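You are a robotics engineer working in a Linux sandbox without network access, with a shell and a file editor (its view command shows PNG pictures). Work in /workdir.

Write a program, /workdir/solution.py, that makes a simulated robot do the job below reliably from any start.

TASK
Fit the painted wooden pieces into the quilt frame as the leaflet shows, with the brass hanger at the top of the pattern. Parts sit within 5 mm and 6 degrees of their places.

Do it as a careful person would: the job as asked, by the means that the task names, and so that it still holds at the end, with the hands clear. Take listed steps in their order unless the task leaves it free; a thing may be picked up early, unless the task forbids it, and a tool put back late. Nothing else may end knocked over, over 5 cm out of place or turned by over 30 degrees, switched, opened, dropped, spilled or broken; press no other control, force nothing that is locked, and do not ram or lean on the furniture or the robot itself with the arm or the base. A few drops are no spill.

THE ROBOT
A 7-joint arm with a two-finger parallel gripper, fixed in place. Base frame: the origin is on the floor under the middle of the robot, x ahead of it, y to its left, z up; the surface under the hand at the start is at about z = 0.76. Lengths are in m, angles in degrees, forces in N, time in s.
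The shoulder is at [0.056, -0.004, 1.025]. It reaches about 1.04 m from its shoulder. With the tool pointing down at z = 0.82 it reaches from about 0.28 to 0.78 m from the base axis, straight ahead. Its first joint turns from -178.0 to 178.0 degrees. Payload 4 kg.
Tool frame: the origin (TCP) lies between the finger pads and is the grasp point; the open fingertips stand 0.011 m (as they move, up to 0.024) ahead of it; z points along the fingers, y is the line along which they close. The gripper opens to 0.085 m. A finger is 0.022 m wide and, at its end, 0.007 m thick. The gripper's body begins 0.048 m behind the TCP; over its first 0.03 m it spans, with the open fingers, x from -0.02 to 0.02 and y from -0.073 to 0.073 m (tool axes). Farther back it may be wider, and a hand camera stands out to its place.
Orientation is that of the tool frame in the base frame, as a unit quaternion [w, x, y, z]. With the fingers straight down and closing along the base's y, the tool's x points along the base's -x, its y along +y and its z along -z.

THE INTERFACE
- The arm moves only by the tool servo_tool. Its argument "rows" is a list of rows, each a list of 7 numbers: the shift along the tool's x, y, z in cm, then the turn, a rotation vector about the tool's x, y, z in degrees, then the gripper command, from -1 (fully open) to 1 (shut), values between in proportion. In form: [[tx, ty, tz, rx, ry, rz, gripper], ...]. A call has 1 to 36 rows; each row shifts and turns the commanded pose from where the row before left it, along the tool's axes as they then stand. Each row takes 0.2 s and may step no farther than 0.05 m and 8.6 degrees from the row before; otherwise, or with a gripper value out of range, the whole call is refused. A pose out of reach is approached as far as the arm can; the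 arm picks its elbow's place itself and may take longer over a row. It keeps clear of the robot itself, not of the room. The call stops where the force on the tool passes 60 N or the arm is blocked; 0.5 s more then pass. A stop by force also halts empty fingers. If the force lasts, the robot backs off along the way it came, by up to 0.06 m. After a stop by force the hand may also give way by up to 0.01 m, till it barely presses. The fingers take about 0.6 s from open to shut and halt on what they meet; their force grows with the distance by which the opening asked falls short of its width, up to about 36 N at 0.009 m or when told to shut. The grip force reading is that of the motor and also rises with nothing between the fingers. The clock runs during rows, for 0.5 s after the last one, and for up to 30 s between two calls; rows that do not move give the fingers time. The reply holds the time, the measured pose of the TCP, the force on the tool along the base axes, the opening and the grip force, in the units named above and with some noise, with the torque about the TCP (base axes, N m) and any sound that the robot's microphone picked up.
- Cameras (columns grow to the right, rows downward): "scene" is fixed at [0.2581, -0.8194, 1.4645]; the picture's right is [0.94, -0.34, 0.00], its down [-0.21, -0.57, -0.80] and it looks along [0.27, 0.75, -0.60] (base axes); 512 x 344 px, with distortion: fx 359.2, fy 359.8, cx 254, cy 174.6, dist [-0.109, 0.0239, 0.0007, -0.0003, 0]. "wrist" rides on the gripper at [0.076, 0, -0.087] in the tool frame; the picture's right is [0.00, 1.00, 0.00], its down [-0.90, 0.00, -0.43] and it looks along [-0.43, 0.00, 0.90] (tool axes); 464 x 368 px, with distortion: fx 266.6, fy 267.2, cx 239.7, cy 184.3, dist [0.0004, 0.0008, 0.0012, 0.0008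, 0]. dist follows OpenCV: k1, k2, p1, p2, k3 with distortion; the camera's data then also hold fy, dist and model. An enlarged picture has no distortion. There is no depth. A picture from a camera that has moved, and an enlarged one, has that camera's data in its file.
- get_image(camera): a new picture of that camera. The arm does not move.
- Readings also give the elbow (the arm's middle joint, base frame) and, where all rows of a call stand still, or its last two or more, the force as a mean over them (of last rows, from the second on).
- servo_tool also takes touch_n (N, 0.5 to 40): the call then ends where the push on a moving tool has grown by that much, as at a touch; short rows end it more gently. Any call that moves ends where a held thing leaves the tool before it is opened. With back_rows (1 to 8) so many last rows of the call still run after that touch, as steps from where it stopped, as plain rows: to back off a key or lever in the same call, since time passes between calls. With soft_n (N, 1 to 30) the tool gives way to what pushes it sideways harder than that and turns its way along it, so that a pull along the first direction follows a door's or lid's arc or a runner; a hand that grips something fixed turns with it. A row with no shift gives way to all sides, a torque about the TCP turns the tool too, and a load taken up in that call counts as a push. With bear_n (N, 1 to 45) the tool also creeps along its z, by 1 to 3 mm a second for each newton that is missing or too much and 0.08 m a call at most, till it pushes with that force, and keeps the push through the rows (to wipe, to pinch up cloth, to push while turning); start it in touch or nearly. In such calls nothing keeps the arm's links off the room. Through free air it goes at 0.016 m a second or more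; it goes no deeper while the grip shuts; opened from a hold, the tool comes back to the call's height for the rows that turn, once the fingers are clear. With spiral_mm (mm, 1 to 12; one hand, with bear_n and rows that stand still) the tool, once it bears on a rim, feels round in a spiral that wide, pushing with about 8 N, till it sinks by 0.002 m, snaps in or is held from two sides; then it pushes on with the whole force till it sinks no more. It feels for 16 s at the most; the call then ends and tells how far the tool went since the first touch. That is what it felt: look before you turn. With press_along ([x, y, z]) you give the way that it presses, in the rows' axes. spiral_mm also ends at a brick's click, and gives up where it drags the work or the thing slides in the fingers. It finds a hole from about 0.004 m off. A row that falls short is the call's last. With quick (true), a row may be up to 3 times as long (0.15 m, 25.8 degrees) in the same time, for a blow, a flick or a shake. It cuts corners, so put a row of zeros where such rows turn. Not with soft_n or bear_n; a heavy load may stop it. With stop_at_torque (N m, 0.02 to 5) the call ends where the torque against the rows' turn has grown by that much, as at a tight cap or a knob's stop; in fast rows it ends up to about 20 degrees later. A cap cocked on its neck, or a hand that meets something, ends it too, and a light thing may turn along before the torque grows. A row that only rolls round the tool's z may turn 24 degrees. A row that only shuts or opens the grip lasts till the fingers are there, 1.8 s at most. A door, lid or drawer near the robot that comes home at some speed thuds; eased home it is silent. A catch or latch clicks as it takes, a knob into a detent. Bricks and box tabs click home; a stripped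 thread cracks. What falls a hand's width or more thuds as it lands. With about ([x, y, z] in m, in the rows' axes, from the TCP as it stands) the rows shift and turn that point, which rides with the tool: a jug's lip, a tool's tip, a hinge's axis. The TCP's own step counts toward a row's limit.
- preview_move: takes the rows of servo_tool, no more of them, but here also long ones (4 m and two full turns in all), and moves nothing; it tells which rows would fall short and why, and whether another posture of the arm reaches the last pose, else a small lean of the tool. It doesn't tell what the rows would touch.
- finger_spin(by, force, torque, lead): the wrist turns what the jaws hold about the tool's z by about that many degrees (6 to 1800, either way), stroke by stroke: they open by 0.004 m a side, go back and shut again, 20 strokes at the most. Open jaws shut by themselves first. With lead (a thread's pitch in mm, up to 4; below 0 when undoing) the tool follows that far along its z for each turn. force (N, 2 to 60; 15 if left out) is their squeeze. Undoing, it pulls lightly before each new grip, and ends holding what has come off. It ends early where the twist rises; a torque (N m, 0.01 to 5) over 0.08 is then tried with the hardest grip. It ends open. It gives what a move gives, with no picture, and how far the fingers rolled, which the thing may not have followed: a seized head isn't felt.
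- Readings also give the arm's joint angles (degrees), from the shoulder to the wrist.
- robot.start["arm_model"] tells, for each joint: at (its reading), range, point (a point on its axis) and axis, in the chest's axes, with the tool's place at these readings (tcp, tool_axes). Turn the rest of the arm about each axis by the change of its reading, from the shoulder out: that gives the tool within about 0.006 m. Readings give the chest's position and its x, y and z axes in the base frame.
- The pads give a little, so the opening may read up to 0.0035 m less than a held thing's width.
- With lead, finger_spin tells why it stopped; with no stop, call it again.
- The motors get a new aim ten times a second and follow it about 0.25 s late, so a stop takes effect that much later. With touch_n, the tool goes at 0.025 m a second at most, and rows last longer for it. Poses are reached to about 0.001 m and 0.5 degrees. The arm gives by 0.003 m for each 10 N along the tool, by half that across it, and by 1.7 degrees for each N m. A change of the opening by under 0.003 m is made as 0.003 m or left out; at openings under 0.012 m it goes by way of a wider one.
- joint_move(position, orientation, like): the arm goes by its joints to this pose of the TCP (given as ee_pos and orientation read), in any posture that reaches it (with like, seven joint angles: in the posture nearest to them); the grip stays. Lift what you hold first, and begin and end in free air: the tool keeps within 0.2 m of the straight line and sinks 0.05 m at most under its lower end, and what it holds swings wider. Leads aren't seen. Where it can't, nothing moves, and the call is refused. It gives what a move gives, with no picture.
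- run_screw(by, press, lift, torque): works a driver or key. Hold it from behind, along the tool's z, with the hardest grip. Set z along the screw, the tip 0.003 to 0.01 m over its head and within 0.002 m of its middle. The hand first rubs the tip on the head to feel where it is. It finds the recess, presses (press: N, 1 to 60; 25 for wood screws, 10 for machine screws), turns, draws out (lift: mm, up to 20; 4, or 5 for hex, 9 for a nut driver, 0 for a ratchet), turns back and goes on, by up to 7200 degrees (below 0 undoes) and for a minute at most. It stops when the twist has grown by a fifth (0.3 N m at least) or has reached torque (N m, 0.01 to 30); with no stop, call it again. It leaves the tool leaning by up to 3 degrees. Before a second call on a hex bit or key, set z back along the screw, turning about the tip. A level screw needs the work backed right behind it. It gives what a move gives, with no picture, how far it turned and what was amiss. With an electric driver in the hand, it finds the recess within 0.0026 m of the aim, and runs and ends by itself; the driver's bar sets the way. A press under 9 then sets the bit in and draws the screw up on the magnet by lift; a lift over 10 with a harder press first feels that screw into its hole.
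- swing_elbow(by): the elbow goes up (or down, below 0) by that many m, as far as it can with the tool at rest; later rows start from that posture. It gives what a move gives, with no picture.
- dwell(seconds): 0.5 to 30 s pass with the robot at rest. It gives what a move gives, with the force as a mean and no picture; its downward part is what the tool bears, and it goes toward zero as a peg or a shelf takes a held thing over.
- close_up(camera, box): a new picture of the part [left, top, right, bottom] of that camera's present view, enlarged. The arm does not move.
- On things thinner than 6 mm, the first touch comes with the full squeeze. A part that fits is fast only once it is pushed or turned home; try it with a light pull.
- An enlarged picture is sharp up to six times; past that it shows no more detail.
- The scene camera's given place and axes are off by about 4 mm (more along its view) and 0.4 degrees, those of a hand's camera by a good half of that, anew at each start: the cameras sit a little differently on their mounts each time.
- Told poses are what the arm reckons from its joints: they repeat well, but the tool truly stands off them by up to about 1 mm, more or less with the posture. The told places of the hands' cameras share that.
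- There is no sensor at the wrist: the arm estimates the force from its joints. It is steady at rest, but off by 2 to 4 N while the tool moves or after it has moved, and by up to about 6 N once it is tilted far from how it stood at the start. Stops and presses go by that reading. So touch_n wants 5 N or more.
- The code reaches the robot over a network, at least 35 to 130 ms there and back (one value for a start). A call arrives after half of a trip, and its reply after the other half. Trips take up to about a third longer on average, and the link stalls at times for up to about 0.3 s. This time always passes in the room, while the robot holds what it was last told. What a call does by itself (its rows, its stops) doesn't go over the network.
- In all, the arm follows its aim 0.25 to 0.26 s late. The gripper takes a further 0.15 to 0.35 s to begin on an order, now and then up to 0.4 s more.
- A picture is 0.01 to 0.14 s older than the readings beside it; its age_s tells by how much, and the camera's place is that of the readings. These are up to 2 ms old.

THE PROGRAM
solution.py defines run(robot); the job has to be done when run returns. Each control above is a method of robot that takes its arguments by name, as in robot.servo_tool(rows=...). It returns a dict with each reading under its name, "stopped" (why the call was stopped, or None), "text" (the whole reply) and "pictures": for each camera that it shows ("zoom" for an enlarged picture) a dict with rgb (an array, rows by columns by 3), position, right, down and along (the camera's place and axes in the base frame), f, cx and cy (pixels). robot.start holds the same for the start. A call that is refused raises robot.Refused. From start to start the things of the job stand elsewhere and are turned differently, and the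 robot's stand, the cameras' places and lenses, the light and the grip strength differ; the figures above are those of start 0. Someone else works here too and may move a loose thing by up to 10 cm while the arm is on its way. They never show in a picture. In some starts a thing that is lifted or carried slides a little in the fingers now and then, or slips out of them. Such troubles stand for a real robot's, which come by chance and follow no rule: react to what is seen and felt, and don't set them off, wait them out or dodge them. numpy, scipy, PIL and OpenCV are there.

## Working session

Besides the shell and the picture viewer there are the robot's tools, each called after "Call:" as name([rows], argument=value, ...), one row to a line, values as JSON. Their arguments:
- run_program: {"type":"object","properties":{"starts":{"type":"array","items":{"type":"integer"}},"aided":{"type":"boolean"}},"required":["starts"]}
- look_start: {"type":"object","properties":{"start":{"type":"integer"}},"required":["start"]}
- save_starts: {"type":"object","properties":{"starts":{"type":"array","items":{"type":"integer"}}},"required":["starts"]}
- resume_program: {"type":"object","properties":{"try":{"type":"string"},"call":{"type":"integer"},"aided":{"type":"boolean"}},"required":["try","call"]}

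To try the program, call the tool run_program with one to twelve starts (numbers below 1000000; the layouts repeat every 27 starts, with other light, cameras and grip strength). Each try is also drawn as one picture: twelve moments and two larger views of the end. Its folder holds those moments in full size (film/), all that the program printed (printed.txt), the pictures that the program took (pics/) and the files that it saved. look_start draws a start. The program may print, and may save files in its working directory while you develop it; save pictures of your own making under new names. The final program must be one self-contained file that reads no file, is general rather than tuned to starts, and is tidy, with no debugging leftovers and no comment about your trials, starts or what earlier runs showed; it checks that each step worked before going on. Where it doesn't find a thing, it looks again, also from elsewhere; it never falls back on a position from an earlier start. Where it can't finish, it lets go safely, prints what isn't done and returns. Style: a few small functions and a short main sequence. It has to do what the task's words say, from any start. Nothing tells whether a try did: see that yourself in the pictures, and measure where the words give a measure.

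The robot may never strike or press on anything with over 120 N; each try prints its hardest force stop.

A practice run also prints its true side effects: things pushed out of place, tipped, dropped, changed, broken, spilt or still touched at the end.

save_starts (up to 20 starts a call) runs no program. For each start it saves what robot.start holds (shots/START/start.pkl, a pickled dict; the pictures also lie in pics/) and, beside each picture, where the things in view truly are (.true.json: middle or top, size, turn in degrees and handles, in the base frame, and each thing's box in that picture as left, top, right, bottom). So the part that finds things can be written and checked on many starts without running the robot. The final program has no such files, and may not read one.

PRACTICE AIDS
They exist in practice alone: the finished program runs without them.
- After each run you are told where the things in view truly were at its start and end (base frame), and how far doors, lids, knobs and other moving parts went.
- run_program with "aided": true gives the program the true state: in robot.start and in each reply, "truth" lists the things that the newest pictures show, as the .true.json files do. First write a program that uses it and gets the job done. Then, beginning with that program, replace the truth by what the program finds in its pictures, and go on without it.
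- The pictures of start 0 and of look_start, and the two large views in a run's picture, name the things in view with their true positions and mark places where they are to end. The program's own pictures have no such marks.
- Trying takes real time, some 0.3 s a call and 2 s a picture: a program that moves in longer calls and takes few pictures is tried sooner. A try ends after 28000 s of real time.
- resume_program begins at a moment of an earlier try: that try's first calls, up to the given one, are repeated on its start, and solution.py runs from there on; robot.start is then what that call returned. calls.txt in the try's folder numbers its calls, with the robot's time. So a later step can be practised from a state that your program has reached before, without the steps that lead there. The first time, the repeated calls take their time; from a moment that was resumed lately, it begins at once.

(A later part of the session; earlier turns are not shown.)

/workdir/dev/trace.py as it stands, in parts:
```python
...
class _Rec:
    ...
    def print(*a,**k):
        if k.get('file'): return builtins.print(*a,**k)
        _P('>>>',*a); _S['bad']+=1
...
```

Call:
run_program(starts=[123,124,126,127,129,130,132,133,134,120,110,121], aided=false)

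```text
start 123: the program ran to its end; ended at 849 s after 583 calls; force stops 0; side effects: none; picture: runs/021_start123/film.png
truly, at the start (base frame, m): red center block middle [0.614, -0.205, 0.792], turned -109.0 degrees; short yellow strip middle [0.751, 0.466, 0.773], turned 64.0 degrees; long yellow strip middle [0.714, -0.252, 0.787], turned 120.0 degrees; short teal strip middle [0.407, 0.503, 0.775], turned -89.0 degrees; long teal strip middle [0.605, -0.278, 0.787], turned 119.0 degrees; short orange strip middle [0.475, -0.211, 0.779], turned 144.0 degrees; long orange strip middle [0.562, -0.121, 0.782], turned -156.0 degrees; short blue strip middle [0.443, -0.096, 0.777], turned 148.0 degrees; long blue strip middle [0.698, -0.092, 0.782], turned -84.0 degrees; short cream strip middle [0.647, -0.101, 0.779], turned -90.0 degrees; long cream strip middle [0.542, 0.487, 0.776], turned -164.0 degrees; short brown strip middle [0.752, -0.097, 0.779], turned -84.0 degrees; long brown strip middle [0.544, 0.413, 0.779], turned 6.0 degrees; quilt frame middle [0.602, 0.268, 0.783], turned -84.0 degrees; grey project board middle [0.61, 0.098, 0.766], turned -84.0 degrees
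truly, at the end (base frame, m): red center block middle [0.585, 0.267, 0.809], turned -84.0 degrees; short yellow strip middle [0.611, 0.269, 0.804], turned -174.0 degrees; long yellow strip middle [0.599, 0.241, 0.804], turned -174.0 degrees; short teal strip middle [0.559, 0.252, 0.804], turned -85.0 degrees; long teal strip middle [0.58, 0.293, 0.804], turned -174.0 degrees; short orange strip middle [0.637, 0.271, 0.799], turned -84.0 degrees; long orange strip middle [0.602, 0.215, 0.799], turned -174.0 degrees; short blue strip middle [0.533, 0.248, 0.799], turned -84.0 degrees; long blue strip middle [0.578, 0.319, 0.799], turned 6.0 degrees; short cream strip middle [0.662, 0.274, 0.796], turned 96.0 degrees; long cream strip middle [0.604, 0.19, 0.796], turned -174.0 degrees; short brown strip middle [0.507, 0.246, 0.796], turned 96.0 degrees; long brown strip middle [0.576, 0.344, 0.796], turned 6.0 degrees; quilt frame middle [0.601, 0.268, 0.783], turned -84.0 degrees; grey project board middle [0.61, 0.098, 0.766], turned -84.0 degrees; leaflet middle [0.881, 0.232, 0.893], turned -84.0 degrees
truly, parts that move: coin tube rack slides from 0 (shut) to 40 (open) mm: -0 at the start, -0 to -0 on the way, -0 at the end; stapler arm turns from 0 (shut) to 12 (open) degrees: -0 at the start, -0 to -0 on the way, -0 at the end; coin sorter crank turns from 0 (shut) to 360 (open) degrees: -0 at the start, -0 to -0 on the way, -0 at the end
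All pieces are in place.

start 124: the program ran to its end; ended at 908 s after 597 calls; force stops 0; side effects: none; picture: runs/021_start124/film.png
truly, at the start (base frame, m): red center block middle [0.749, -0.32, 0.792], turned -108.0 degrees; short yellow strip middle [0.749, 0.339, 0.787], turned -3.0 degrees; long yellow strip middle [0.662, -0.361, 0.787], turned 77.0 degrees; short teal strip middle [0.45, 0.334, 0.775], turned 30.0 degrees; long teal strip middle [0.564, -0.341, 0.787], turned 16.0 degrees; short orange strip middle [0.485, -0.16, 0.782], turned 29.0 degrees; long orange strip middle [0.566, -0.158, 0.782], turned -93.0 degrees; short blue strip middle [0.501, -0.269, 0.782], turned -93.0 degrees; long blue strip middle [0.681, -0.176, 0.782], turned -93.0 degrees; short cream strip middle [0.619, -0.23, 0.779], turned -93.0 degrees; long cream strip middle [0.687, 0.394, 0.779], turned -3.0 degrees; short brown strip middle [0.734, -0.189, 0.779], turned -93.0 degrees; long brown strip middle [0.609, 0.347, 0.779], turned -3.0 degrees
truly, at the end (base frame, m): red center block middle [0.626, 0.196, 0.809], turned -93.0 degrees; short yellow strip middle [0.653, 0.194, 0.804], turned 86.0 degrees; long yellow strip middle [0.636, 0.168, 0.804], turned 177.0 degrees; short teal strip middle [0.598, 0.186, 0.804], turned 87.0 degrees; long teal strip middle [0.626, 0.223, 0.804], turned -3.0 degrees; short orange strip middle [0.678, 0.192, 0.799], turned 87.0 degrees; long orange strip middle [0.635, 0.143, 0.799], turned -3.0 degrees; short blue strip middle [0.572, 0.187, 0.799], turned 87.0 degrees; long blue strip middle [0.628, 0.249, 0.799], turned -3.0 degrees; short cream strip middle [0.704, 0.191, 0.796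], turned 87.0 degrees; long cream strip middle [0.634, 0.117, 0.796], turned -3.0 degrees; short brown strip middle [0.547, 0.188, 0.796], turned 87.0 degrees; long brown strip middle [0.63, 0.274, 0.796], turned -3.0 degrees; quilt frame middle [0.643, 0.195, 0.783], turned -93.0 degrees; grey project board middle [0.624, 0.026, 0.766], turned -93.0 degrees; leaflet middle [0.922, 0.161, 0.893], turned -92.0 degrees
truly, parts that move: coin tube rack slides from 0 (shut) to 40 (open) mm: -0 at the start, -0 to -0 on the way, -0 at the end; coin sorter crank turns from 0 (shut) to 360 (open) degrees: -0 at the start, -0 to -0 on the way, -0 at the end
short brown strip: it has slipped out of the fingers
short orange strip: it no longer lies where it was seen
long teal strip: it has slipped out of the fingers
long teal strip: it has slipped out of the fingers
long yellow strip: it has slipped out of the fingers
All pieces are in place.

start 126: the program ran to its end; ended at 784 s after 532 calls; force stops 0; side effects: none; picture: runs/021_start126/film.png
truly, at the start (base frame, m): red center block middle [0.774, -0.371, 0.773], turned 1.0 degrees; short yellow strip middle [0.736, 0.373, 0.787], turned 1.0 degrees; long yellow strip middle [0.654, -0.32, 0.787], turned 119.0 degrees; short teal strip middle [0.449, 0.349, 0.775], turned 89.0 degrees; long teal strip middle [0.481, -0.367, 0.773], turned 165.0 degrees; short orange strip middle [0.438, -0.257, 0.77], turned -151.0 degrees; long orange strip middle [0.613, -0.082, 0.782], turned 15.0 degrees; short blue strip middle [0.457, -0.169, 0.778], turned 157.0 degrees; long blue strip middle [0.71, -0.168, 0.782], turned -78.0 degrees; short cream strip middle [0.649, -0.204, 0.779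], turned -89.0 degrees; long cream strip middle [0.671, 0.423, 0.779], turned 1.0 degrees; short brown strip middle [0.76, -0.155, 0.779], turned -89.0 degrees; long brown strip middle [0.596, 0.371, 0.779], turned 1.0 degrees; grey project board middle [0.635, 0.051, 0.766], turned -89.0 degrees
truly, at the end (base frame, m): red center block middle [0.625, 0.222, 0.809], turned 1.0 degrees; short yellow strip middle [0.651, 0.221, 0.804], turned 91.0 degrees; long yellow strip middle [0.637, 0.195, 0.804], turned -179.0 degrees; short teal strip middle [0.597, 0.21, 0.804], turned 91.0 degrees; long teal strip middle [0.623, 0.249, 0.804], turned -179.0 degrees; short orange strip middle [0.677, 0.221, 0.799], turned -89.0 degrees; long orange strip middle [0.637, 0.169, 0.799], turned 1.0 degrees; short blue strip middle [0.571, 0.208, 0.799], turned -89.0 degrees; long blue strip middle [0.623, 0.274, 0.799], turned 1.0 degrees; short cream strip middle [0.703, 0.222, 0.796], turned 91.0 degrees; long cream strip middle [0.638, 0.143, 0.796], turned 1.0 degrees; short brown strip middle [0.546, 0.208, 0.796], turned -89.0 degrees; long brown strip middle [0.623, 0.3, 0.796], turned 1.0 degrees; quilt frame middle [0.641, 0.222, 0.783], turned -89.0 degrees; grey project board middle [0.635, 0.051, 0.766], turned -89.0 degrees; leaflet middle [0.924, 0.187, 0.893], turned -91.0 degrees
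truly, parts that move: coin tube rack slides from 0 (shut) to 40 (open) mm: -0 at the start, -0 to -0 on the way, -0 at the end; coin sorter crank turns from 0 (shut) to 360 (open) degrees: -0 at the start, -0 to -0 on the way, -0 at the end; top right desk drawer slides from 0 (shut) to 297 (open) mm: 0 at the start, 0 to 0 on the way, 0 at the end
All pieces are in place.

start 127: the program ran to its end; ended at 738 s after 506 calls; force stops 0; side effects: none; picture: runs/021_start127/film.png
truly, at the start (base frame, m): red center block middle [0.707, -0.398, 0.773], turned 120.0 degrees; short yellow strip middle [0.749, 0.347, 0.787], turned -5.0 degrees; long yellow strip middle [0.629, -0.331, 0.787], turned -107.0 degrees; short teal strip middle [0.553, 0.48, 0.775], turned -121.0 degrees; long teal strip middle [0.553, -0.334, 0.787], turned 100.0 degrees; short orange strip middle [0.413, -0.213, 0.77], turned -69.0 degrees; long orange strip middle [0.547, -0.162, 0.782], turned -85.0 degrees; short blue strip middle [0.483, -0.253, 0.782], turned -95.0 degrees; long blue strip middle [0.665, -0.166, 0.782], turned -95.0 degrees; short cream strip middle [0.609, -0.129, 0.779], turned 92.0 degrees; long cream strip middle [0.688, 0.403, 0.779], turned -5.0 degrees; short brown strip middle [0.718, -0.181, 0.779], turned -95.0 degrees; long brown strip middle [0.609, 0.359, 0.779], turned -5.0 degrees; quilt frame middle [0.639, 0.206, 0.783], turned -95.0 degrees
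truly, at the end (base frame, m): red center block middle [0.622, 0.208, 0.809], turned -95.0 degrees; short yellow strip middle [0.648, 0.206, 0.804], turned 85.0 degrees; long yellow strip middle [0.63, 0.18, 0.804], turned -5.0 degrees; short teal strip middle [0.593, 0.198, 0.804], turned -95.0 degrees; long teal strip middle [0.622, 0.235, 0.804], turned 175.0 degrees; short orange strip middle [0.674, 0.202, 0.799], turned 85.0 degrees; long orange strip middle [0.628, 0.154, 0.799], turned -5.0 degrees; short blue strip middle [0.567, 0.2, 0.799], turned 85.0 degrees; long blue strip middle [0.625, 0.26, 0.799], turned -5.0 degrees; short cream strip middle [0.699, 0.2, 0.796], turned -95.0 degrees; long cream strip middle [0.627, 0.128, 0.796], turned -5.0 degrees; short brown strip middle [0.542, 0.201, 0.796], turned 85.0 degrees; long brown strip middle [0.627, 0.286, 0.796], turned -5.0 degrees; quilt frame middle [0.638, 0.206, 0.783], turned -95.0 degrees; grey project board middle [0.615, 0.037, 0.766], turned -95.0 degrees; leaflet middle [0.91, 0.172, 0.893], turned -91.0 degrees
truly, parts that move: coin tube rack slides from 0 (shut) to 40 (open) mm: -0 at the start, -0 to -0 on the way, -0 at the end; coin sorter crank turns from 0 (shut) to 360 (open) degrees: -0 at the start, -0 to -0 on the way, -0 at the end
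short blue strip: the fingers didn't close on it
All pieces are in place.

start 129: the program ran to its end; ended at 1022 s after 648 calls; force stops 0; side effects: none; picture: runs/021_start129/film.png
truly, at the start (base frame, m): red center block middle [0.621, -0.38, 0.792], turned 70.0 degrees; short yellow strip middle [0.731, 0.316, 0.787], turned -2.0 degrees; long yellow strip middle [0.687, -0.311, 0.787], turned 74.0 degrees; short teal strip middle [0.423, 0.343, 0.775], turned 30.0 degrees; long teal strip middle [0.463, -0.419, 0.773], turned -9.0 degrees; short orange strip middle [0.405, -0.3, 0.77], turned -19.0 degrees; long orange strip middle [0.558, -0.185, 0.782], turned -92.0 degrees; short blue strip middle [0.496, -0.281, 0.782], turned 90.0 degrees; long blue strip middle [0.565, -0.319, 0.782], turned -89.0 degrees; short cream strip middle [0.614, -0.255, 0.779], turned -92.0 degrees; long cream strip middle [0.668, 0.369, 0.779], turned -2.0 degrees; short brown strip middle [0.724, -0.142, 0.779], turned -84.0 degrees; long brown strip middle [0.591, 0.321, 0.779], turned -2.0 degrees; quilt frame middle [0.628, 0.17, 0.783], turned -92.0 degrees; grey project board middle [0.613, 0.0, 0.766], turned -92.0 degrees
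truly, at the end (base frame, m): red center block middle [0.61, 0.17, 0.809], turned 88.0 degrees; short yellow strip middle [0.637, 0.169, 0.804], turned 88.0 degrees; long yellow strip middle [0.621, 0.143, 0.804], turned 178.0 degrees; short teal strip middle [0.583, 0.159, 0.804], turned -92.0 degrees; long teal strip middle [0.61, 0.197, 0.804], turned 178.0 degrees; short orange strip middle [0.663, 0.167, 0.799], turned 88.0 degrees; long orange strip middle [0.62, 0.117, 0.799], turned -2.0 degrees; short blue strip middle [0.557, 0.16, 0.799], turned 88.0 degrees; long blue strip middle [0.611, 0.223, 0.799], turned -2.0 degrees; short cream strip middle [0.689, 0.167, 0.796], turned 88.0 degrees; long cream strip middle [0.62, 0.091, 0.796], turned -2.0 degrees; short brown strip middle [0.531, 0.161, 0.796], turned -92.0 degrees; long brown strip middle [0.613, 0.249, 0.796], turned -2.0 degrees; quilt frame middle [0.627, 0.17, 0.783], turned -92.0 degrees; grey project board middle [0.613, 0.0, 0.766], turned -92.0 degrees; leaflet middle [0.895, 0.106, 0.893], turned -93.0 degrees
truly, parts that move: stapler arm turns from 0 (shut) to 12 (open) degrees: -0 at the start, -0 to -0 on the way, -0 at the end; coin tube rack slides from 0 (shut) to 40 (open) mm: -0 at the start, -0 to -0 on the way, -0 at the end; coin sorter crank turns from 0 (shut) to 360 (open) degrees: -0 at the start, -0 to -0 on the way, -0 at the end
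short blue strip: it has slipped out of the fingers
short teal strip: it has slipped out of the fingers
short teal strip: it has slipped out of the fingers
All pieces are in place.

start 130: the program ran to its end; ended at 876 s after 592 calls; force stops 0; side effects: none; picture: runs/021_start130/film.png
truly, at the start (base frame, m): red center block middle [0.657, -0.286, 0.792], turned -104.0 degrees; short yellow strip middle [0.828, 0.422, 0.773], turned 46.0 degrees; long yellow strip middle [0.598, -0.334, 0.787], turned -90.0 degrees; short teal strip middle [0.45, 0.396, 0.773], turned -115.0 degrees; long teal strip middle [0.534, -0.325, 0.787], turned -86.0 degrees; short orange strip middle [0.395, -0.111, 0.77], turned 2.0 degrees; long orange strip middle [0.538, -0.131, 0.782], turned -96.0 degrees; short blue strip middle [0.413, -0.223, 0.78], turned 117.0 degrees; long blue strip middle [0.664, -0.118, 0.782], turned -92.0 degrees; short cream strip middle [0.588, -0.205, 0.779], turned -96.0 degrees; long cream strip middle [0.69, 0.414, 0.779], turned -6.0 degrees; short brown strip middle [0.705, -0.171, 0.779], turned -96.0 degrees; long brown strip middle [0.609, 0.371, 0.779], turned -6.0 degrees; quilt frame middle [0.635, 0.218, 0.783], turned -96.0 degrees; grey project board middle [0.607, 0.05, 0.766], turned -96.0 degrees
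truly, at the end (base frame, m): red center block middle [0.618, 0.22, 0.809], turned -96.0 degrees; short yellow strip middle [0.645, 0.217, 0.804], turned 173.0 degrees; long yellow strip middle [0.627, 0.192, 0.804], turned -7.0 degrees; short teal strip middle [0.59, 0.211, 0.804], turned 83.0 degrees; long teal strip middle [0.62, 0.247, 0.804], turned -7.0 degrees; short orange strip middle [0.67, 0.213, 0.799], turned 83.0 degrees; long orange strip middle [0.624, 0.166, 0.799], turned -7.0 degrees; short blue strip middle [0.564, 0.214, 0.799], turned -97.0 degrees; long blue strip middle [0.623, 0.272, 0.799], turned -7.0 degrees; short cream strip middle [0.696, 0.21, 0.796], turned 83.0 degrees; long cream strip middle [0.621, 0.14, 0.796], turned -7.0 degrees; short brown strip middle [0.539, 0.217, 0.796], turned 83.0 degrees; long brown strip middle [0.626, 0.298, 0.796], turned -7.0 degrees; quilt frame middle [0.635, 0.218, 0.783], turned -97.0 degrees; grey project board middle [0.607, 0.05, 0.766], turned -96.0 degrees; leaflet middle [0.877, 0.125, 0.893], turned -96.0 degrees
truly, parts that move: coin tube rack slides from 0 (shut) to 40 (open) mm: -0 at the start, -0 to -0 on the way, -0 at the end; coin sorter crank turns from 0 (shut) to 360 (open) degrees: -0 at the start, -0 to -0 on the way, -0 at the end; stapler arm turns from 0 (shut) to 12 (open) degrees: -0 at the start, -0 to -0 on the way, -0 at the end
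short teal strip: stopped in row 10: the held thing left the tool; the commanded pose is now the measured one
short teal strip: it has slipped out of the fingers
short yellow strip: it has slipped out of the fingers
All pieces are in place.

start 132: the program ran to its end; ended at 906 s after 576 calls; force stops 0; side effects: none; picture: runs/021_start132/film.png
truly, at the start (base frame, m): red center block middle [0.579, -0.17, 0.792], turned 83.0 degrees; short yellow strip middle [0.732, 0.44, 0.787], turned 2.0 degrees; long yellow strip middle [0.68, -0.197, 0.787], turned 24.0 degrees; short teal strip middle [0.483, 0.492, 0.787], turned 163.0 degrees; long teal strip middle [0.662, -0.305, 0.773], turned 162.0 degrees; short orange strip middle [0.47, -0.126, 0.77], turned 101.0 degrees; long orange strip middle [0.593, -0.071, 0.782], turned -88.0 degrees; short blue strip middle [0.538, -0.186, 0.782], turned -88.0 degrees; long blue strip middle [0.709, -0.078, 0.782], turned -88.0 degrees; short cream strip middle [0.642, -0.053, 0.779], turned -81.0 degrees; long cream strip middle [0.666, 0.49, 0.779], turned 2.0 degrees; short brown strip middle [0.764, -0.087, 0.779], turned -88.0 degrees; long brown strip middle [0.593, 0.436, 0.779], turned 2.0 degrees; grey project board middle [0.636, 0.118, 0.766], turned -88.0 degrees; quilt frame middle [0.64, 0.288, 0.783], turned -88.0 degrees
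truly, at the end (base frame, m): red center block middle [0.622, 0.287, 0.809], turned 92.0 degrees; short yellow strip middle [0.649, 0.288, 0.804], turned 92.0 degrees; long yellow strip middle [0.634, 0.261, 0.804], turned 2.0 degrees; short teal strip middle [0.595, 0.275, 0.804], turned -88.0 degrees; long teal strip middle [0.62, 0.314, 0.804], turned -178.0 degrees; short orange strip middle [0.674, 0.288, 0.799], turned -88.0 degrees; long orange strip middle [0.635, 0.235, 0.799], turned 2.0 degrees; short blue strip middle [0.569, 0.273, 0.799], turned 92.0 degrees; long blue strip middle [0.619, 0.34, 0.799], turned 2.0 degrees; short cream strip middle [0.7, 0.289, 0.796], turned 92.0 degrees; long cream strip middle [0.637, 0.209, 0.796], turned 2.0 degrees; short brown strip middle [0.544, 0.273, 0.796], turned 92.0 degrees; long brown strip middle [0.619, 0.366, 0.796], turned 2.0 degrees; quilt frame middle [0.639, 0.288, 0.783], turned -88.0 degrees; grey project board middle [0.636, 0.118, 0.766], turned -88.0 degrees; leaflet middle [0.922, 0.281, 0.893], turned -85.0 degrees
truly, parts that move: coin tube rack slides from 0 (shut) to 40 (open) mm: -0 at the start, -0 to -0 on the way, -0 at the end; coin sorter crank turns from 0 (shut) to 360 (open) degrees: -0 at the start, -0 to -0 on the way, -0 at the end; top right desk drawer slides from 0 (shut) to 297 (open) mm: 0 at the start, 0 to 0 on the way, 0 at the end
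All pieces are in place.

start 133: the program ran to its end; ended at 836 s after 572 calls; force stops 0; side effects: none; picture: runs/021_start133/film.png
truly, at the start (base frame, m): red center block middle [0.67, -0.02, 0.792], turned 5.0 degrees; short yellow strip middle [0.764, 0.477, 0.787], turned -94.0 degrees; long yellow strip middle [0.703, -0.261, 0.787], turned 33.0 degrees; short teal strip middle [0.432, 0.495, 0.775], turned -42.0 degrees; long teal strip middle [0.625, -0.198, 0.787], turned -85.0 degrees; short orange strip middle [0.479, -0.103, 0.777], turned 148.0 degrees; long orange strip middle [0.614, -0.071, 0.782], turned -85.0 degrees; short blue strip middle [0.541, -0.188, 0.782], turned -2.0 degrees; long blue strip middle [0.731, -0.073, 0.782], turned -85.0 degrees; short cream strip middle [0.678, -0.134, 0.779], turned -85.0 degrees; long cream strip middle [0.656, 0.492, 0.779], turned 5.0 degrees; short brown strip middle [0.794, -0.16, 0.779], turned -97.0 degrees; long brown strip middle [0.586, 0.435, 0.779], turned 5.0 degrees; grey project board middle [0.646, 0.119, 0.766], turned -85.0 degrees; quilt frame middle [0.641, 0.289, 0.783], turned -85.0 degrees
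truly, at the end (base frame, m): red center block middle [0.624, 0.289, 0.809], turned 5.0 degrees; short yellow strip middle [0.65, 0.289, 0.804], turned 5.0 degrees; long yellow strip middle [0.637, 0.262, 0.804], turned 5.0 degrees; short teal strip middle [0.597, 0.273, 0.804], turned -85.0 degrees; long teal strip middle [0.62, 0.315, 0.804], turned 5.0 degrees; short orange strip middle [0.676, 0.291, 0.799], turned -85.0 degrees; long orange strip middle [0.64, 0.236, 0.799], turned 5.0 degrees; short blue strip middle [0.572, 0.271, 0.799], turned 95.0 degrees; long blue strip middle [0.618, 0.34, 0.799], turned 5.0 degrees; short cream strip middle [0.701, 0.294, 0.796], turned 95.0 degrees; long cream strip middle [0.642, 0.211, 0.796], turned 5.0 degrees; short brown strip middle [0.546, 0.269, 0.796], turned 95.0 degrees; long brown strip middle [0.616, 0.366, 0.796], turned 5.0 degrees; quilt frame middle [0.64, 0.289, 0.783], turned -85.0 degrees; grey project board middle [0.646, 0.119, 0.766], turned -85.0 degrees; leaflet middle [0.922, 0.265, 0.893], turned -83.0 degrees
truly, parts that move: coin tube rack slides from 0 (shut) to 40 (open) mm: -0 at the start, -0 to -0 on the way, -0 at the end; coin sorter crank turns from 0 (shut) to 360 (open) degrees: -0 at the start, -0 to -0 on the way, -0 at the end; top right desk drawer slides from 0 (shut) to 297 (open) mm: 0 at the start, 0 to 0 on the way, 0 at the end; stapler arm turns from 0 (shut) to 12 (open) degrees: -0 at the start, -0 to -0 on the way, -0 at the end
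short brown strip: it has slipped out of the fingers
short brown strip: it has slipped out of the fingers
long blue strip: it has slipped out of the fingers
All pieces are in place.

start 134: the program ran to its end; ended at 885 s after 552 calls; force stops 0; side effects: none; picture: runs/021_start134/film.png
truly, at the start (base frame, m): red center block middle [0.338, -0.558, 0.792], turned -54.0 degrees; short yellow strip middle [0.757, -0.194, 0.773], turned 47.0 degrees; long yellow strip middle [0.202, -0.771, 0.787], turned -44.0 degrees; short teal strip middle [0.57, -0.098, 0.775], turned -165.0 degrees; long teal strip middle [0.164, -0.627, 0.787], turned -140.0 degrees; short orange strip middle [0.156, -0.463, 0.777], turned -40.0 degrees; long orange strip middle [0.262, -0.546, 0.782], turned -140.0 degrees; short blue strip middle [0.137, -0.574, 0.782], turned -140.0 degrees; long blue strip middle [0.327, -0.643, 0.782], turned -140.0 degrees; short cream strip middle [0.246, -0.634, 0.779], turned -140.0 degrees; long cream strip middle [0.801, -0.296, 0.778], turned 114.0 degrees; short brown strip middle [0.354, -0.691, 0.779], turned -140.0 degrees; long brown strip middle [0.662, -0.234, 0.779], turned -50.0 degrees
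truly, at the end (base frame, m): red center block middle [0.563, -0.35, 0.809], turned -51.0 degrees; short yellow strip middle [0.579, -0.37, 0.804], turned 130.0 degrees; long yellow strip middle [0.549, -0.376, 0.804], turned -50.0 degrees; short teal strip middle [0.536, -0.335, 0.804], turned -140.0 degrees; long teal strip middle [0.582, -0.331, 0.804], turned -50.0 degrees; short orange strip middle [0.595, -0.39, 0.799], turned 40.0 degrees; long orange strip middle [0.529, -0.392, 0.799], turned -50.0 degrees; short blue strip middle [0.519, -0.316, 0.799], turned 40.0 degrees; long blue strip middle [0.602, -0.315, 0.799], turned -50.0 degrees; short cream strip middle [0.612, -0.41, 0.796], turned 40.0 degrees; long cream strip middle [0.51, -0.409, 0.796], turned 130.0 degrees; short brown strip middle [0.503, -0.296, 0.796], turned 40.0 degrees; long brown strip middle [0.622, -0.299, 0.796], turned -50.0 degrees; quilt frame middle [0.573, -0.362, 0.783], turned -140.0 degrees; grey project board middle [0.437, -0.464, 0.766], turned -140.0 degrees; leaflet middle [0.698, -0.596, 0.893], turned -141.0 degrees
truly, parts that move: coin tube rack slides from 0 (shut) to 40 (open) mm: -0 at the start, -0 to -0 on the way, -0 at the end; coin sorter crank turns from 0 (shut) to 360 (open) degrees: -0 at the start, -0 to -0 on the way, -0 at the end; stapler arm turns from 0 (shut) to 12 (open) degrees: -0 at the start, -0 to -0 on the way, -0 at the end
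All pieces are in place.

start 120: the program ran to its end; ended at 793 s after 520 calls; force stops 0; side effects: none; picture: runs/021_start120/film.png
truly, at the start (base frame, m): red center block middle [0.698, -0.133, 0.792], turned -72.0 degrees; short yellow strip middle [0.69, 0.494, 0.787], turned -158.0 degrees; long yellow strip middle [0.689, -0.202, 0.787], turned -40.0 degrees; short teal strip middle [0.454, 0.589, 0.775], turned 91.0 degrees; long teal strip middle [0.557, -0.192, 0.787], turned 19.0 degrees; short orange strip middle [0.441, -0.041, 0.777], turned -129.0 degrees; long orange strip middle [0.573, -0.03, 0.782], turned -84.0 degrees; short blue strip middle [0.45, -0.16, 0.77], turned 83.0 degrees; long blue strip middle [0.681, 0.014, 0.782], turned 96.0 degrees; short cream strip middle [0.638, -0.091, 0.779], turned -84.0 degrees; long cream strip middle [0.598, 0.535, 0.779], turned 6.0 degrees; short brown strip middle [0.744, -0.032, 0.779], turned -84.0 degrees; long brown strip middle [0.53, 0.475, 0.779], turned 6.0 degrees; grey project board middle [0.599, 0.161, 0.766], turned -84.0 degrees; quilt frame middle [0.589, 0.331, 0.783], turned -84.0 degrees
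truly, at the end (base frame, m): red center block middle [0.572, 0.33, 0.809], turned 7.0 degrees; short yellow strip middle [0.598, 0.334, 0.804], turned -83.0 degrees; long yellow strip middle [0.587, 0.305, 0.804], turned 6.0 degrees; short teal strip middle [0.546, 0.315, 0.804], turned 96.0 degrees; long teal strip middle [0.568, 0.357, 0.804], turned 6.0 degrees; short orange strip middle [0.624, 0.335, 0.799], turned -84.0 degrees; long orange strip middle [0.59, 0.279, 0.799], turned 6.0 degrees; short blue strip middle [0.521, 0.312, 0.799], turned -84.0 degrees; long blue strip middle [0.565, 0.382, 0.799], turned -174.0 degrees; short cream strip middle [0.65, 0.339, 0.796], turned 96.0 degrees; long cream strip middle [0.593, 0.253, 0.796], turned 6.0 degrees; short brown strip middle [0.495, 0.308, 0.796], turned 96.0 degrees; long brown strip middle [0.562, 0.408, 0.796], turned 6.0 degrees; quilt frame middle [0.589, 0.332, 0.783], turned -84.0 degrees; grey project board middle [0.599, 0.161, 0.766], turned -84.0 degrees; leaflet middle [0.869, 0.366, 0.893], turned -84.0 degrees
truly, parts that move: coin tube rack slides from 0 (shut) to 40 (open) mm: -0 at the start, -0 to -0 on the way, -0 at the end; coin sorter crank turns from 0 (shut) to 360 (open) degrees: -0 at the start, -0 to -0 on the way, -0 at the end
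All pieces are in place.

start 110: the program ran to its end; ended at 844 s after 560 calls; force stops 0; side effects: none; picture: runs/021_start110/film.png
truly, at the start (base frame, m): red center block middle [0.688, -0.17, 0.792], turned -22.0 degrees; short yellow strip middle [0.741, 0.578, 0.773], turned -170.0 degrees; long yellow strip middle [0.641, -0.265, 0.773], turned -16.0 degrees; short teal strip middle [0.498, 0.589, 0.775], turned 93.0 degrees; long teal strip middle [0.536, -0.228, 0.787], turned 85.0 degrees; short orange strip middle [0.486, -0.059, 0.782], turned 8.0 degrees; long orange strip middle [0.552, -0.031, 0.782], turned -90.0 degrees; short blue strip middle [0.471, -0.128, 0.782], turned 157.0 degrees; long blue strip middle [0.668, -0.043, 0.782], turned -90.0 degrees; short cream strip middle [0.606, -0.122, 0.779], turned 77.0 degrees; long cream strip middle [0.644, 0.526, 0.779], turned 0.0 degrees; short brown strip middle [0.722, -0.053, 0.779], turned -90.0 degrees; long brown strip middle [0.569, 0.476, 0.779], turned 0.0 degrees; grey project board middle [0.601, 0.156, 0.766], turned -90.0 degrees
truly, at the end (base frame, m): red center block middle [0.593, 0.326, 0.809], turned 0.0 degrees; short yellow strip middle [0.62, 0.327, 0.804], turned -91.0 degrees; long yellow strip middle [0.605, 0.299, 0.804], turned 180.0 degrees; short teal strip middle [0.566, 0.314, 0.804], turned 90.0 degrees; long teal strip middle [0.592, 0.353, 0.804], turned 180.0 degrees; short orange strip middle [0.646, 0.324, 0.799], turned 90.0 degrees; long orange strip middle [0.606, 0.273, 0.799], turned 0.0 degrees; short blue strip middle [0.541, 0.314, 0.799], turned -90.0 degrees; long blue strip middle [0.593, 0.379,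 0.799], turned 0.0 degrees; short cream strip middle [0.672, 0.325, 0.796], turned 90.0 degrees; long cream strip middle [0.606, 0.247, 0.796], turned 0.0 degrees; short brown strip middle [0.515, 0.314, 0.796], turned 90.0 degrees; long brown strip middle [0.594, 0.404, 0.796], turned 0.0 degrees; quilt frame middle [0.61, 0.326, 0.783], turned -90.0 degrees; grey project board middle [0.601, 0.156, 0.766], turned -90.0 degrees; leaflet middle [0.88, 0.287, 0.893], turned -88.0 degrees
truly, parts that move: coin tube rack slides from 0 (shut) to 40 (open) mm: -0 at the start, -0 to -0 on the way, -0 at the end; coin sorter crank turns from 0 (shut) to 360 (open) degrees: -0 at the start, -0 to -0 on the way, -0 at the end; stapler arm turns from 0 (shut) to 12 (open) degrees: -0 at the start, -0 to -0 on the way, -0 at the end
All pieces are in place.

start 121: the program ran to its end; ended at 1193 s after 778 calls; force stops 0; side effects: none; picture: runs/021_start121/film.png
truly, at the start (base frame, m): red center block middle [0.791, -0.322, 0.773], turned -96.0 degrees; short yellow strip middle [0.764, 0.51, 0.773], turned -174.0 degrees; long yellow strip middle [0.549, -0.268, 0.787], turned -44.0 degrees; short teal strip middle [0.438, 0.348, 0.781], turned -36.0 degrees; long teal strip middle [0.424, -0.268, 0.773], turned 116.0 degrees; short orange strip middle [0.468, -0.101, 0.782], turned 39.0 degrees; long orange strip middle [0.563, -0.101, 0.782], turned -91.0 degrees; short blue strip middle [0.51, -0.188, 0.782], turned -3.0 degrees; long blue strip middle [0.688, -0.07, 0.782], turned -88.0 degrees; short cream strip middle [0.633, -0.085, 0.779], turned -78.0 degrees; long cream strip middle [0.657, 0.457, 0.779], turned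 -1.0 degrees; short brown strip middle [0.732, -0.123, 0.779], turned -91.0 degrees; long brown strip middle [0.581, 0.406, 0.779], turned -1.0 degrees; grey project board middle [0.612, 0.086, 0.766], turned -91.0 degrees
truly, at the end (base frame, m): red center block middle [0.607, 0.256, 0.809], turned 89.0 degrees; short yellow strip middle [0.633, 0.256, 0.804], turned 89.0 degrees; long yellow strip middle [0.617, 0.229, 0.804], turned 0.0 degrees; short teal strip middle [0.578, 0.245, 0.804], turned 89.0 degrees; long teal strip middle [0.605, 0.283, 0.804], turned -1.0 degrees; short orange strip middle [0.658, 0.255, 0.799], turned 89.0 degrees; long orange strip middle [0.617, 0.204, 0.799], turned -1.0 degrees; short blue strip middle [0.553, 0.245, 0.799], turned 89.0 degrees; long blue strip middle [0.605, 0.309, 0.799], turned -1.0 degrees; short cream strip middle [0.684, 0.255, 0.796], turned 89.0 degrees; long cream strip middle [0.617, 0.178, 0.796], turned -1.0 degrees; short brown strip middle [0.527, 0.245, 0.796], turned 89.0 degrees; long brown strip middle [0.606, 0.335, 0.796], turned -1.0 degrees; quilt frame middle [0.623, 0.256, 0.783], turned -91.0 degrees; grey project board middle [0.612, 0.086, 0.766], turned -91.0 degrees; leaflet middle [0.907, 0.194, 0.893], turned -91.0 degrees
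truly, parts that move: coin tube rack slides from 0 (shut) to 40 (open) mm: -0 at the start, -0 to -0 on the way, -0 at the end; coin sorter crank turns from 0 (shut) to 360 (open) degrees: -0 at the start, -0 to -0 on the way, -0 at the end; top right desk drawer slides from 0 (shut) to 297 (open) mm: 0 at the start, 0 to 0 on the way, 0 at the end; stapler arm turns from 0 (shut) to 12 (open) degrees: -0 at the start, -0 to -0 on the way, -0 at the end
short orange strip: it has slipped out of the fingers
short orange strip: it has slipped out of the fingers
long teal strip: it has slipped out of the fingers
red center block: it sits askew in the fingers
red center block: it has slipped out of the fingers
All pieces are in place.
```

```bash
cd /workdir && cp solution.py /workdir/dev/solution_021.py && ls runs/021_start123 runs/021_start123/film | head -40; cat runs/021_start123/printed.txt | cut -c1-200
```

```text
runs/021_start123:
calls.txt
film
film.png
pics
printed.txt
solution.py

runs/021_start123/film:
00_0s.png
01_27s.png
02_86s.png
03_115s.png
04_166s.png
05_208s.png
06_287s.png
07_356s.png
08_493s.png
09_614s.png
10_799s.png
11_849s.png
All pieces are in place.
```

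View /workdir/runs/021_start121/film.png

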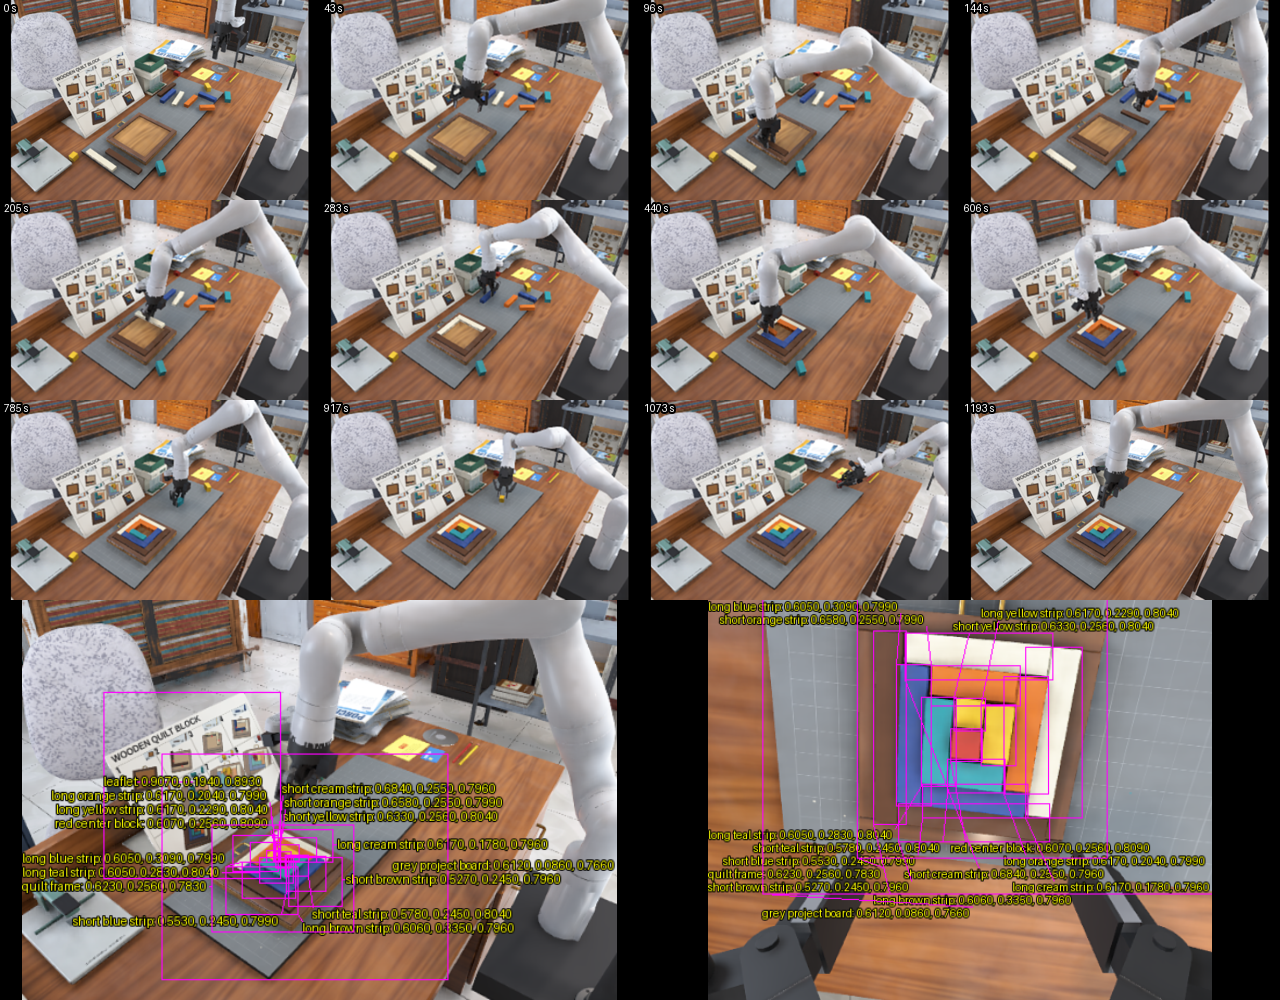

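```bash
mkdir -p /workdir/dev && cd /workdir && cat > dev/measure.py <<'E'
import numpy as np,sys
# order as in the run replies: red, Syel, Lyel, Steal, Lteal, Sor, Lor, Sblue, Lblue, Scream, Lcream, Sbrown, Lbrown, frame
P=[((0,0),40,None),((1,0),31,None),((.5,-1),31,0),((-1,-.5),31,90),((0,1),31,0),((2,0),21,90),((.5,-2),21,0),((-2,-.5),21,90),((0,2),21,0),((3,0),14,90),((.5,-3),14,0),((-3,-.5),14,90),((0,3),14,0)]
for line in sys.stdin:
    if not line.strip(): continue
    s,rest=line.split(':'); a=np.array(rest.replace(';',' ').split(),float).reshape(14,4)
    h=np.radians(a[13,3]+90); X=np.array([np.cos(h),np.sin(h)]); Y=np.array([-X[1],X[0]]); c=a[13,:2]-17.3*X
    e=[];d=[]
    for (m,H,y),r in zip(P,a):
        w=np.r_[c+26*(m[0]*X+m[1]*Y),789+H/2]; e.append(np.linalg.norm(r[:3]-w))
        per=90 if y is None else 180; d.append(abs((r[3]-np.degrees(h)-(y or 0)+per/2)%per-per/2))
    print(s,'worst %.1f mm, %.0f deg'%(max(e),max(d)))
E
python3 dev/measure.py <<'E'
123: 585 267 809 -84; 611 269 804 -174; 599 241 804 -174; 559 252 804 -85; 580 293 804 -174; 637 271 799 -84; 602 215 799 -174; 533 248 799 -84; 578 319 799 6; 662 274 796 96; 604 190 796 -174; 507 246 796 96; 576 344 796 6; 601 268 783 -84
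124: 626 196 809 -93; 653 194 804 86; 636 168 804 177; 598 186 804 87; 626 223 804 -3; 678 192 799 87; 635 143 799 -3; 572 187 799 87; 628 249 799 -3; 704 191 796 87; 634 117 796 -3; 547 188 796 87; 630 274 796 -3; 643 195 783 -93
126: 625 222 809 1; 651 221 804 91; 637 195 804 -179; 597 210 804 91; 623 249 804 -179; 677 221 799 -89; 637 169 799 1; 571 208 799 -89; 623 274 799 1; 703 222 796 91; 638 143 796 1; 546 208 796 -89; 623 300 796 1; 641 222 783 -89
127: 622 208 809 -95; 648 206 804 85; 630 180 804 -5; 593 198 804 -95; 622 235 804 175; 674 202 799 85; 628 154 799 -5; 567 200 799 85; 625 260 799 -5; 699 200 796 -95; 627 128 796 -5; 542 201 796 85; 627 286 796 -5; 638 206 783 -95
129: 610 170 809 88; 637 169 804 88; 621 143 804 178; 583 159 804 -92; 610 197 804 178; 663 167 799 88; 620 117 799 -2; 557 160 799 88; 611 223 799 -2; 689 167 796 88; 620 91 796 -2; 531 161 796 -92; 613 249 796 -2; 627 170 783 -92
130: 618 220 809 -96; 645 217 804 173; 627 192 804 -7; 590 211 804 83; 620 247 804 -7; 670 213 799 83; 624 166 799 -7; 564 214 799 -97; 623 272 799 -7; 696 210 796 83; 621 140 796 -7; 539 217 796 83; 626 298 796 -7; 635 218 783 -97
132: 622 287 809 92; 649 288 804 92; 634 261 804 2; 595 275 804 -88; 620 314 804 -178; 674 288 799 -88; 635 235 799 2; 569 273 799 92; 619 340 799 2; 700 289 796 92; 637 209 796 2; 544 273 796 92; 619 366 796 2; 639 288 783 -88
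133: 624 289 809 5; 650 289 804 5; 637 262 804 5; 597 273 804 -85; 620 315 804 5; 676 291 799 -85; 640 236 799 5; 572 271 799 95; 618 340 799 5; 701 294 796 95; 642 211 796 5; 546 269 796 95; 616 366 796 5; 640 289 783 -85
134: 563 -350 809 -51; 579 -370 804 130; 549 -376 804 -50; 536 -335 804 -140; 582 -331 804 -50; 595 -390 799 40; 529 -392 799 -50; 519 -316 799 40; 602 -315 799 -50; 612 -410 796 40; 510 -409 796 130; 503 -296 796 40; 622 -299 796 -50; 573 -362 783 -140
120: 572 330 809 7; 598 334 804 -83; 587 305 804 6; 546 315 804 96; 568 357 804 6; 624 335 799 -84; 590 279 799 6; 521 312 799 -84; 565 382 799 -174; 650 339 796 96; 593 253 796 6; 495 308 796 96; 562 408 796 6; 589 332 783 -84
110: 593 326 809 0; 620 327 804 -91; 605 299 804 180; 566 314 804 90; 592 353 804 180; 646 324 799 90; 606 273 799 0; 541 314 799 -90; 593 379 799 0; 672 325 796 90; 606 247 796 0; 515 314 796 90; 594 404 796 0; 610 326 783 -90
121: 607 256 809 89; 633 256 804 89; 617 229 804 0; 578 245 804 89; 605 283 804 -1; 658 255 799 89; 617 204 799 -1; 553 245 799 89; 605 309 799 -1; 684 255 796 89; 617 178 796 -1; 527 245 796 89; 606 335 796 -1; 623 256 783 -91
E
cat runs/021_*/printed.txt | sed 's/^[a-z ]*: //' | sort | uniq -c; grep -n "open(\|pickle\|truth\|import " solution.py; python3 -m pyflakes solution.py 2>&1 | head; ls v | head -60
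```

```text
123 worst 1.7 mm, 1 deg
124 worst 2.1 mm, 1 deg
126 worst 2.1 mm, 0 deg
127 worst 2.0 mm, 0 deg
129 worst 2.3 mm, 0 deg
130 worst 1.6 mm, 1 deg
132 worst 2.0 mm, 0 deg
133 worst 1.9 mm, 0 deg
134 worst 2.4 mm, 1 deg
120 worst 1.7 mm, 1 deg
110 worst 2.4 mm, 1 deg
121 worst 2.0 mm, 1 deg
     12 All pieces are in place.
     16 it has slipped out of the fingers
      1 it no longer lies where it was seen
      1 it sits askew in the fingers
      1 stopped in row 10: the held thing left the tool; the commanded pose is now the measured one
      1 the fingers didn't close on it
7:import itertools
8:from collections import namedtuple
10:import cv2
11:import numpy as np
12:from scipy.spatial.transform import Rotation
python3.13: No module named pyflakes
m.png
n.png
```

```bash
cd /workdir && grep -n -i "left the tool" runs/021_start130/calls.txt | cut -c1-260; head -3 runs/021_start130/calls.txt | cut -c1-300; for d in runs/021_*; do echo $d $(grep -c -i "thud" $d/calls.txt) $(grep -c -i "blocked" $d/calls.txt) $(grep -c -i "refus" $d/calls.txt); done
```

```text
1 8.9 s joint_move
2 12.5 s servo_tool
3 13.3 s swing_elbow
runs/021_start110 0 0 0
runs/021_start120 0 0 0
runs/021_start121 0 0 0
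runs/021_start123 0 0 0
runs/021_start124 0 0 0
runs/021_start126 0 0 0
runs/021_start127 0 0 0
runs/021_start129 0 0 0
runs/021_start130 0 0 0
runs/021_start132 0 0 0
runs/021_start133 0 0 0
runs/021_start134 0 0 0
```

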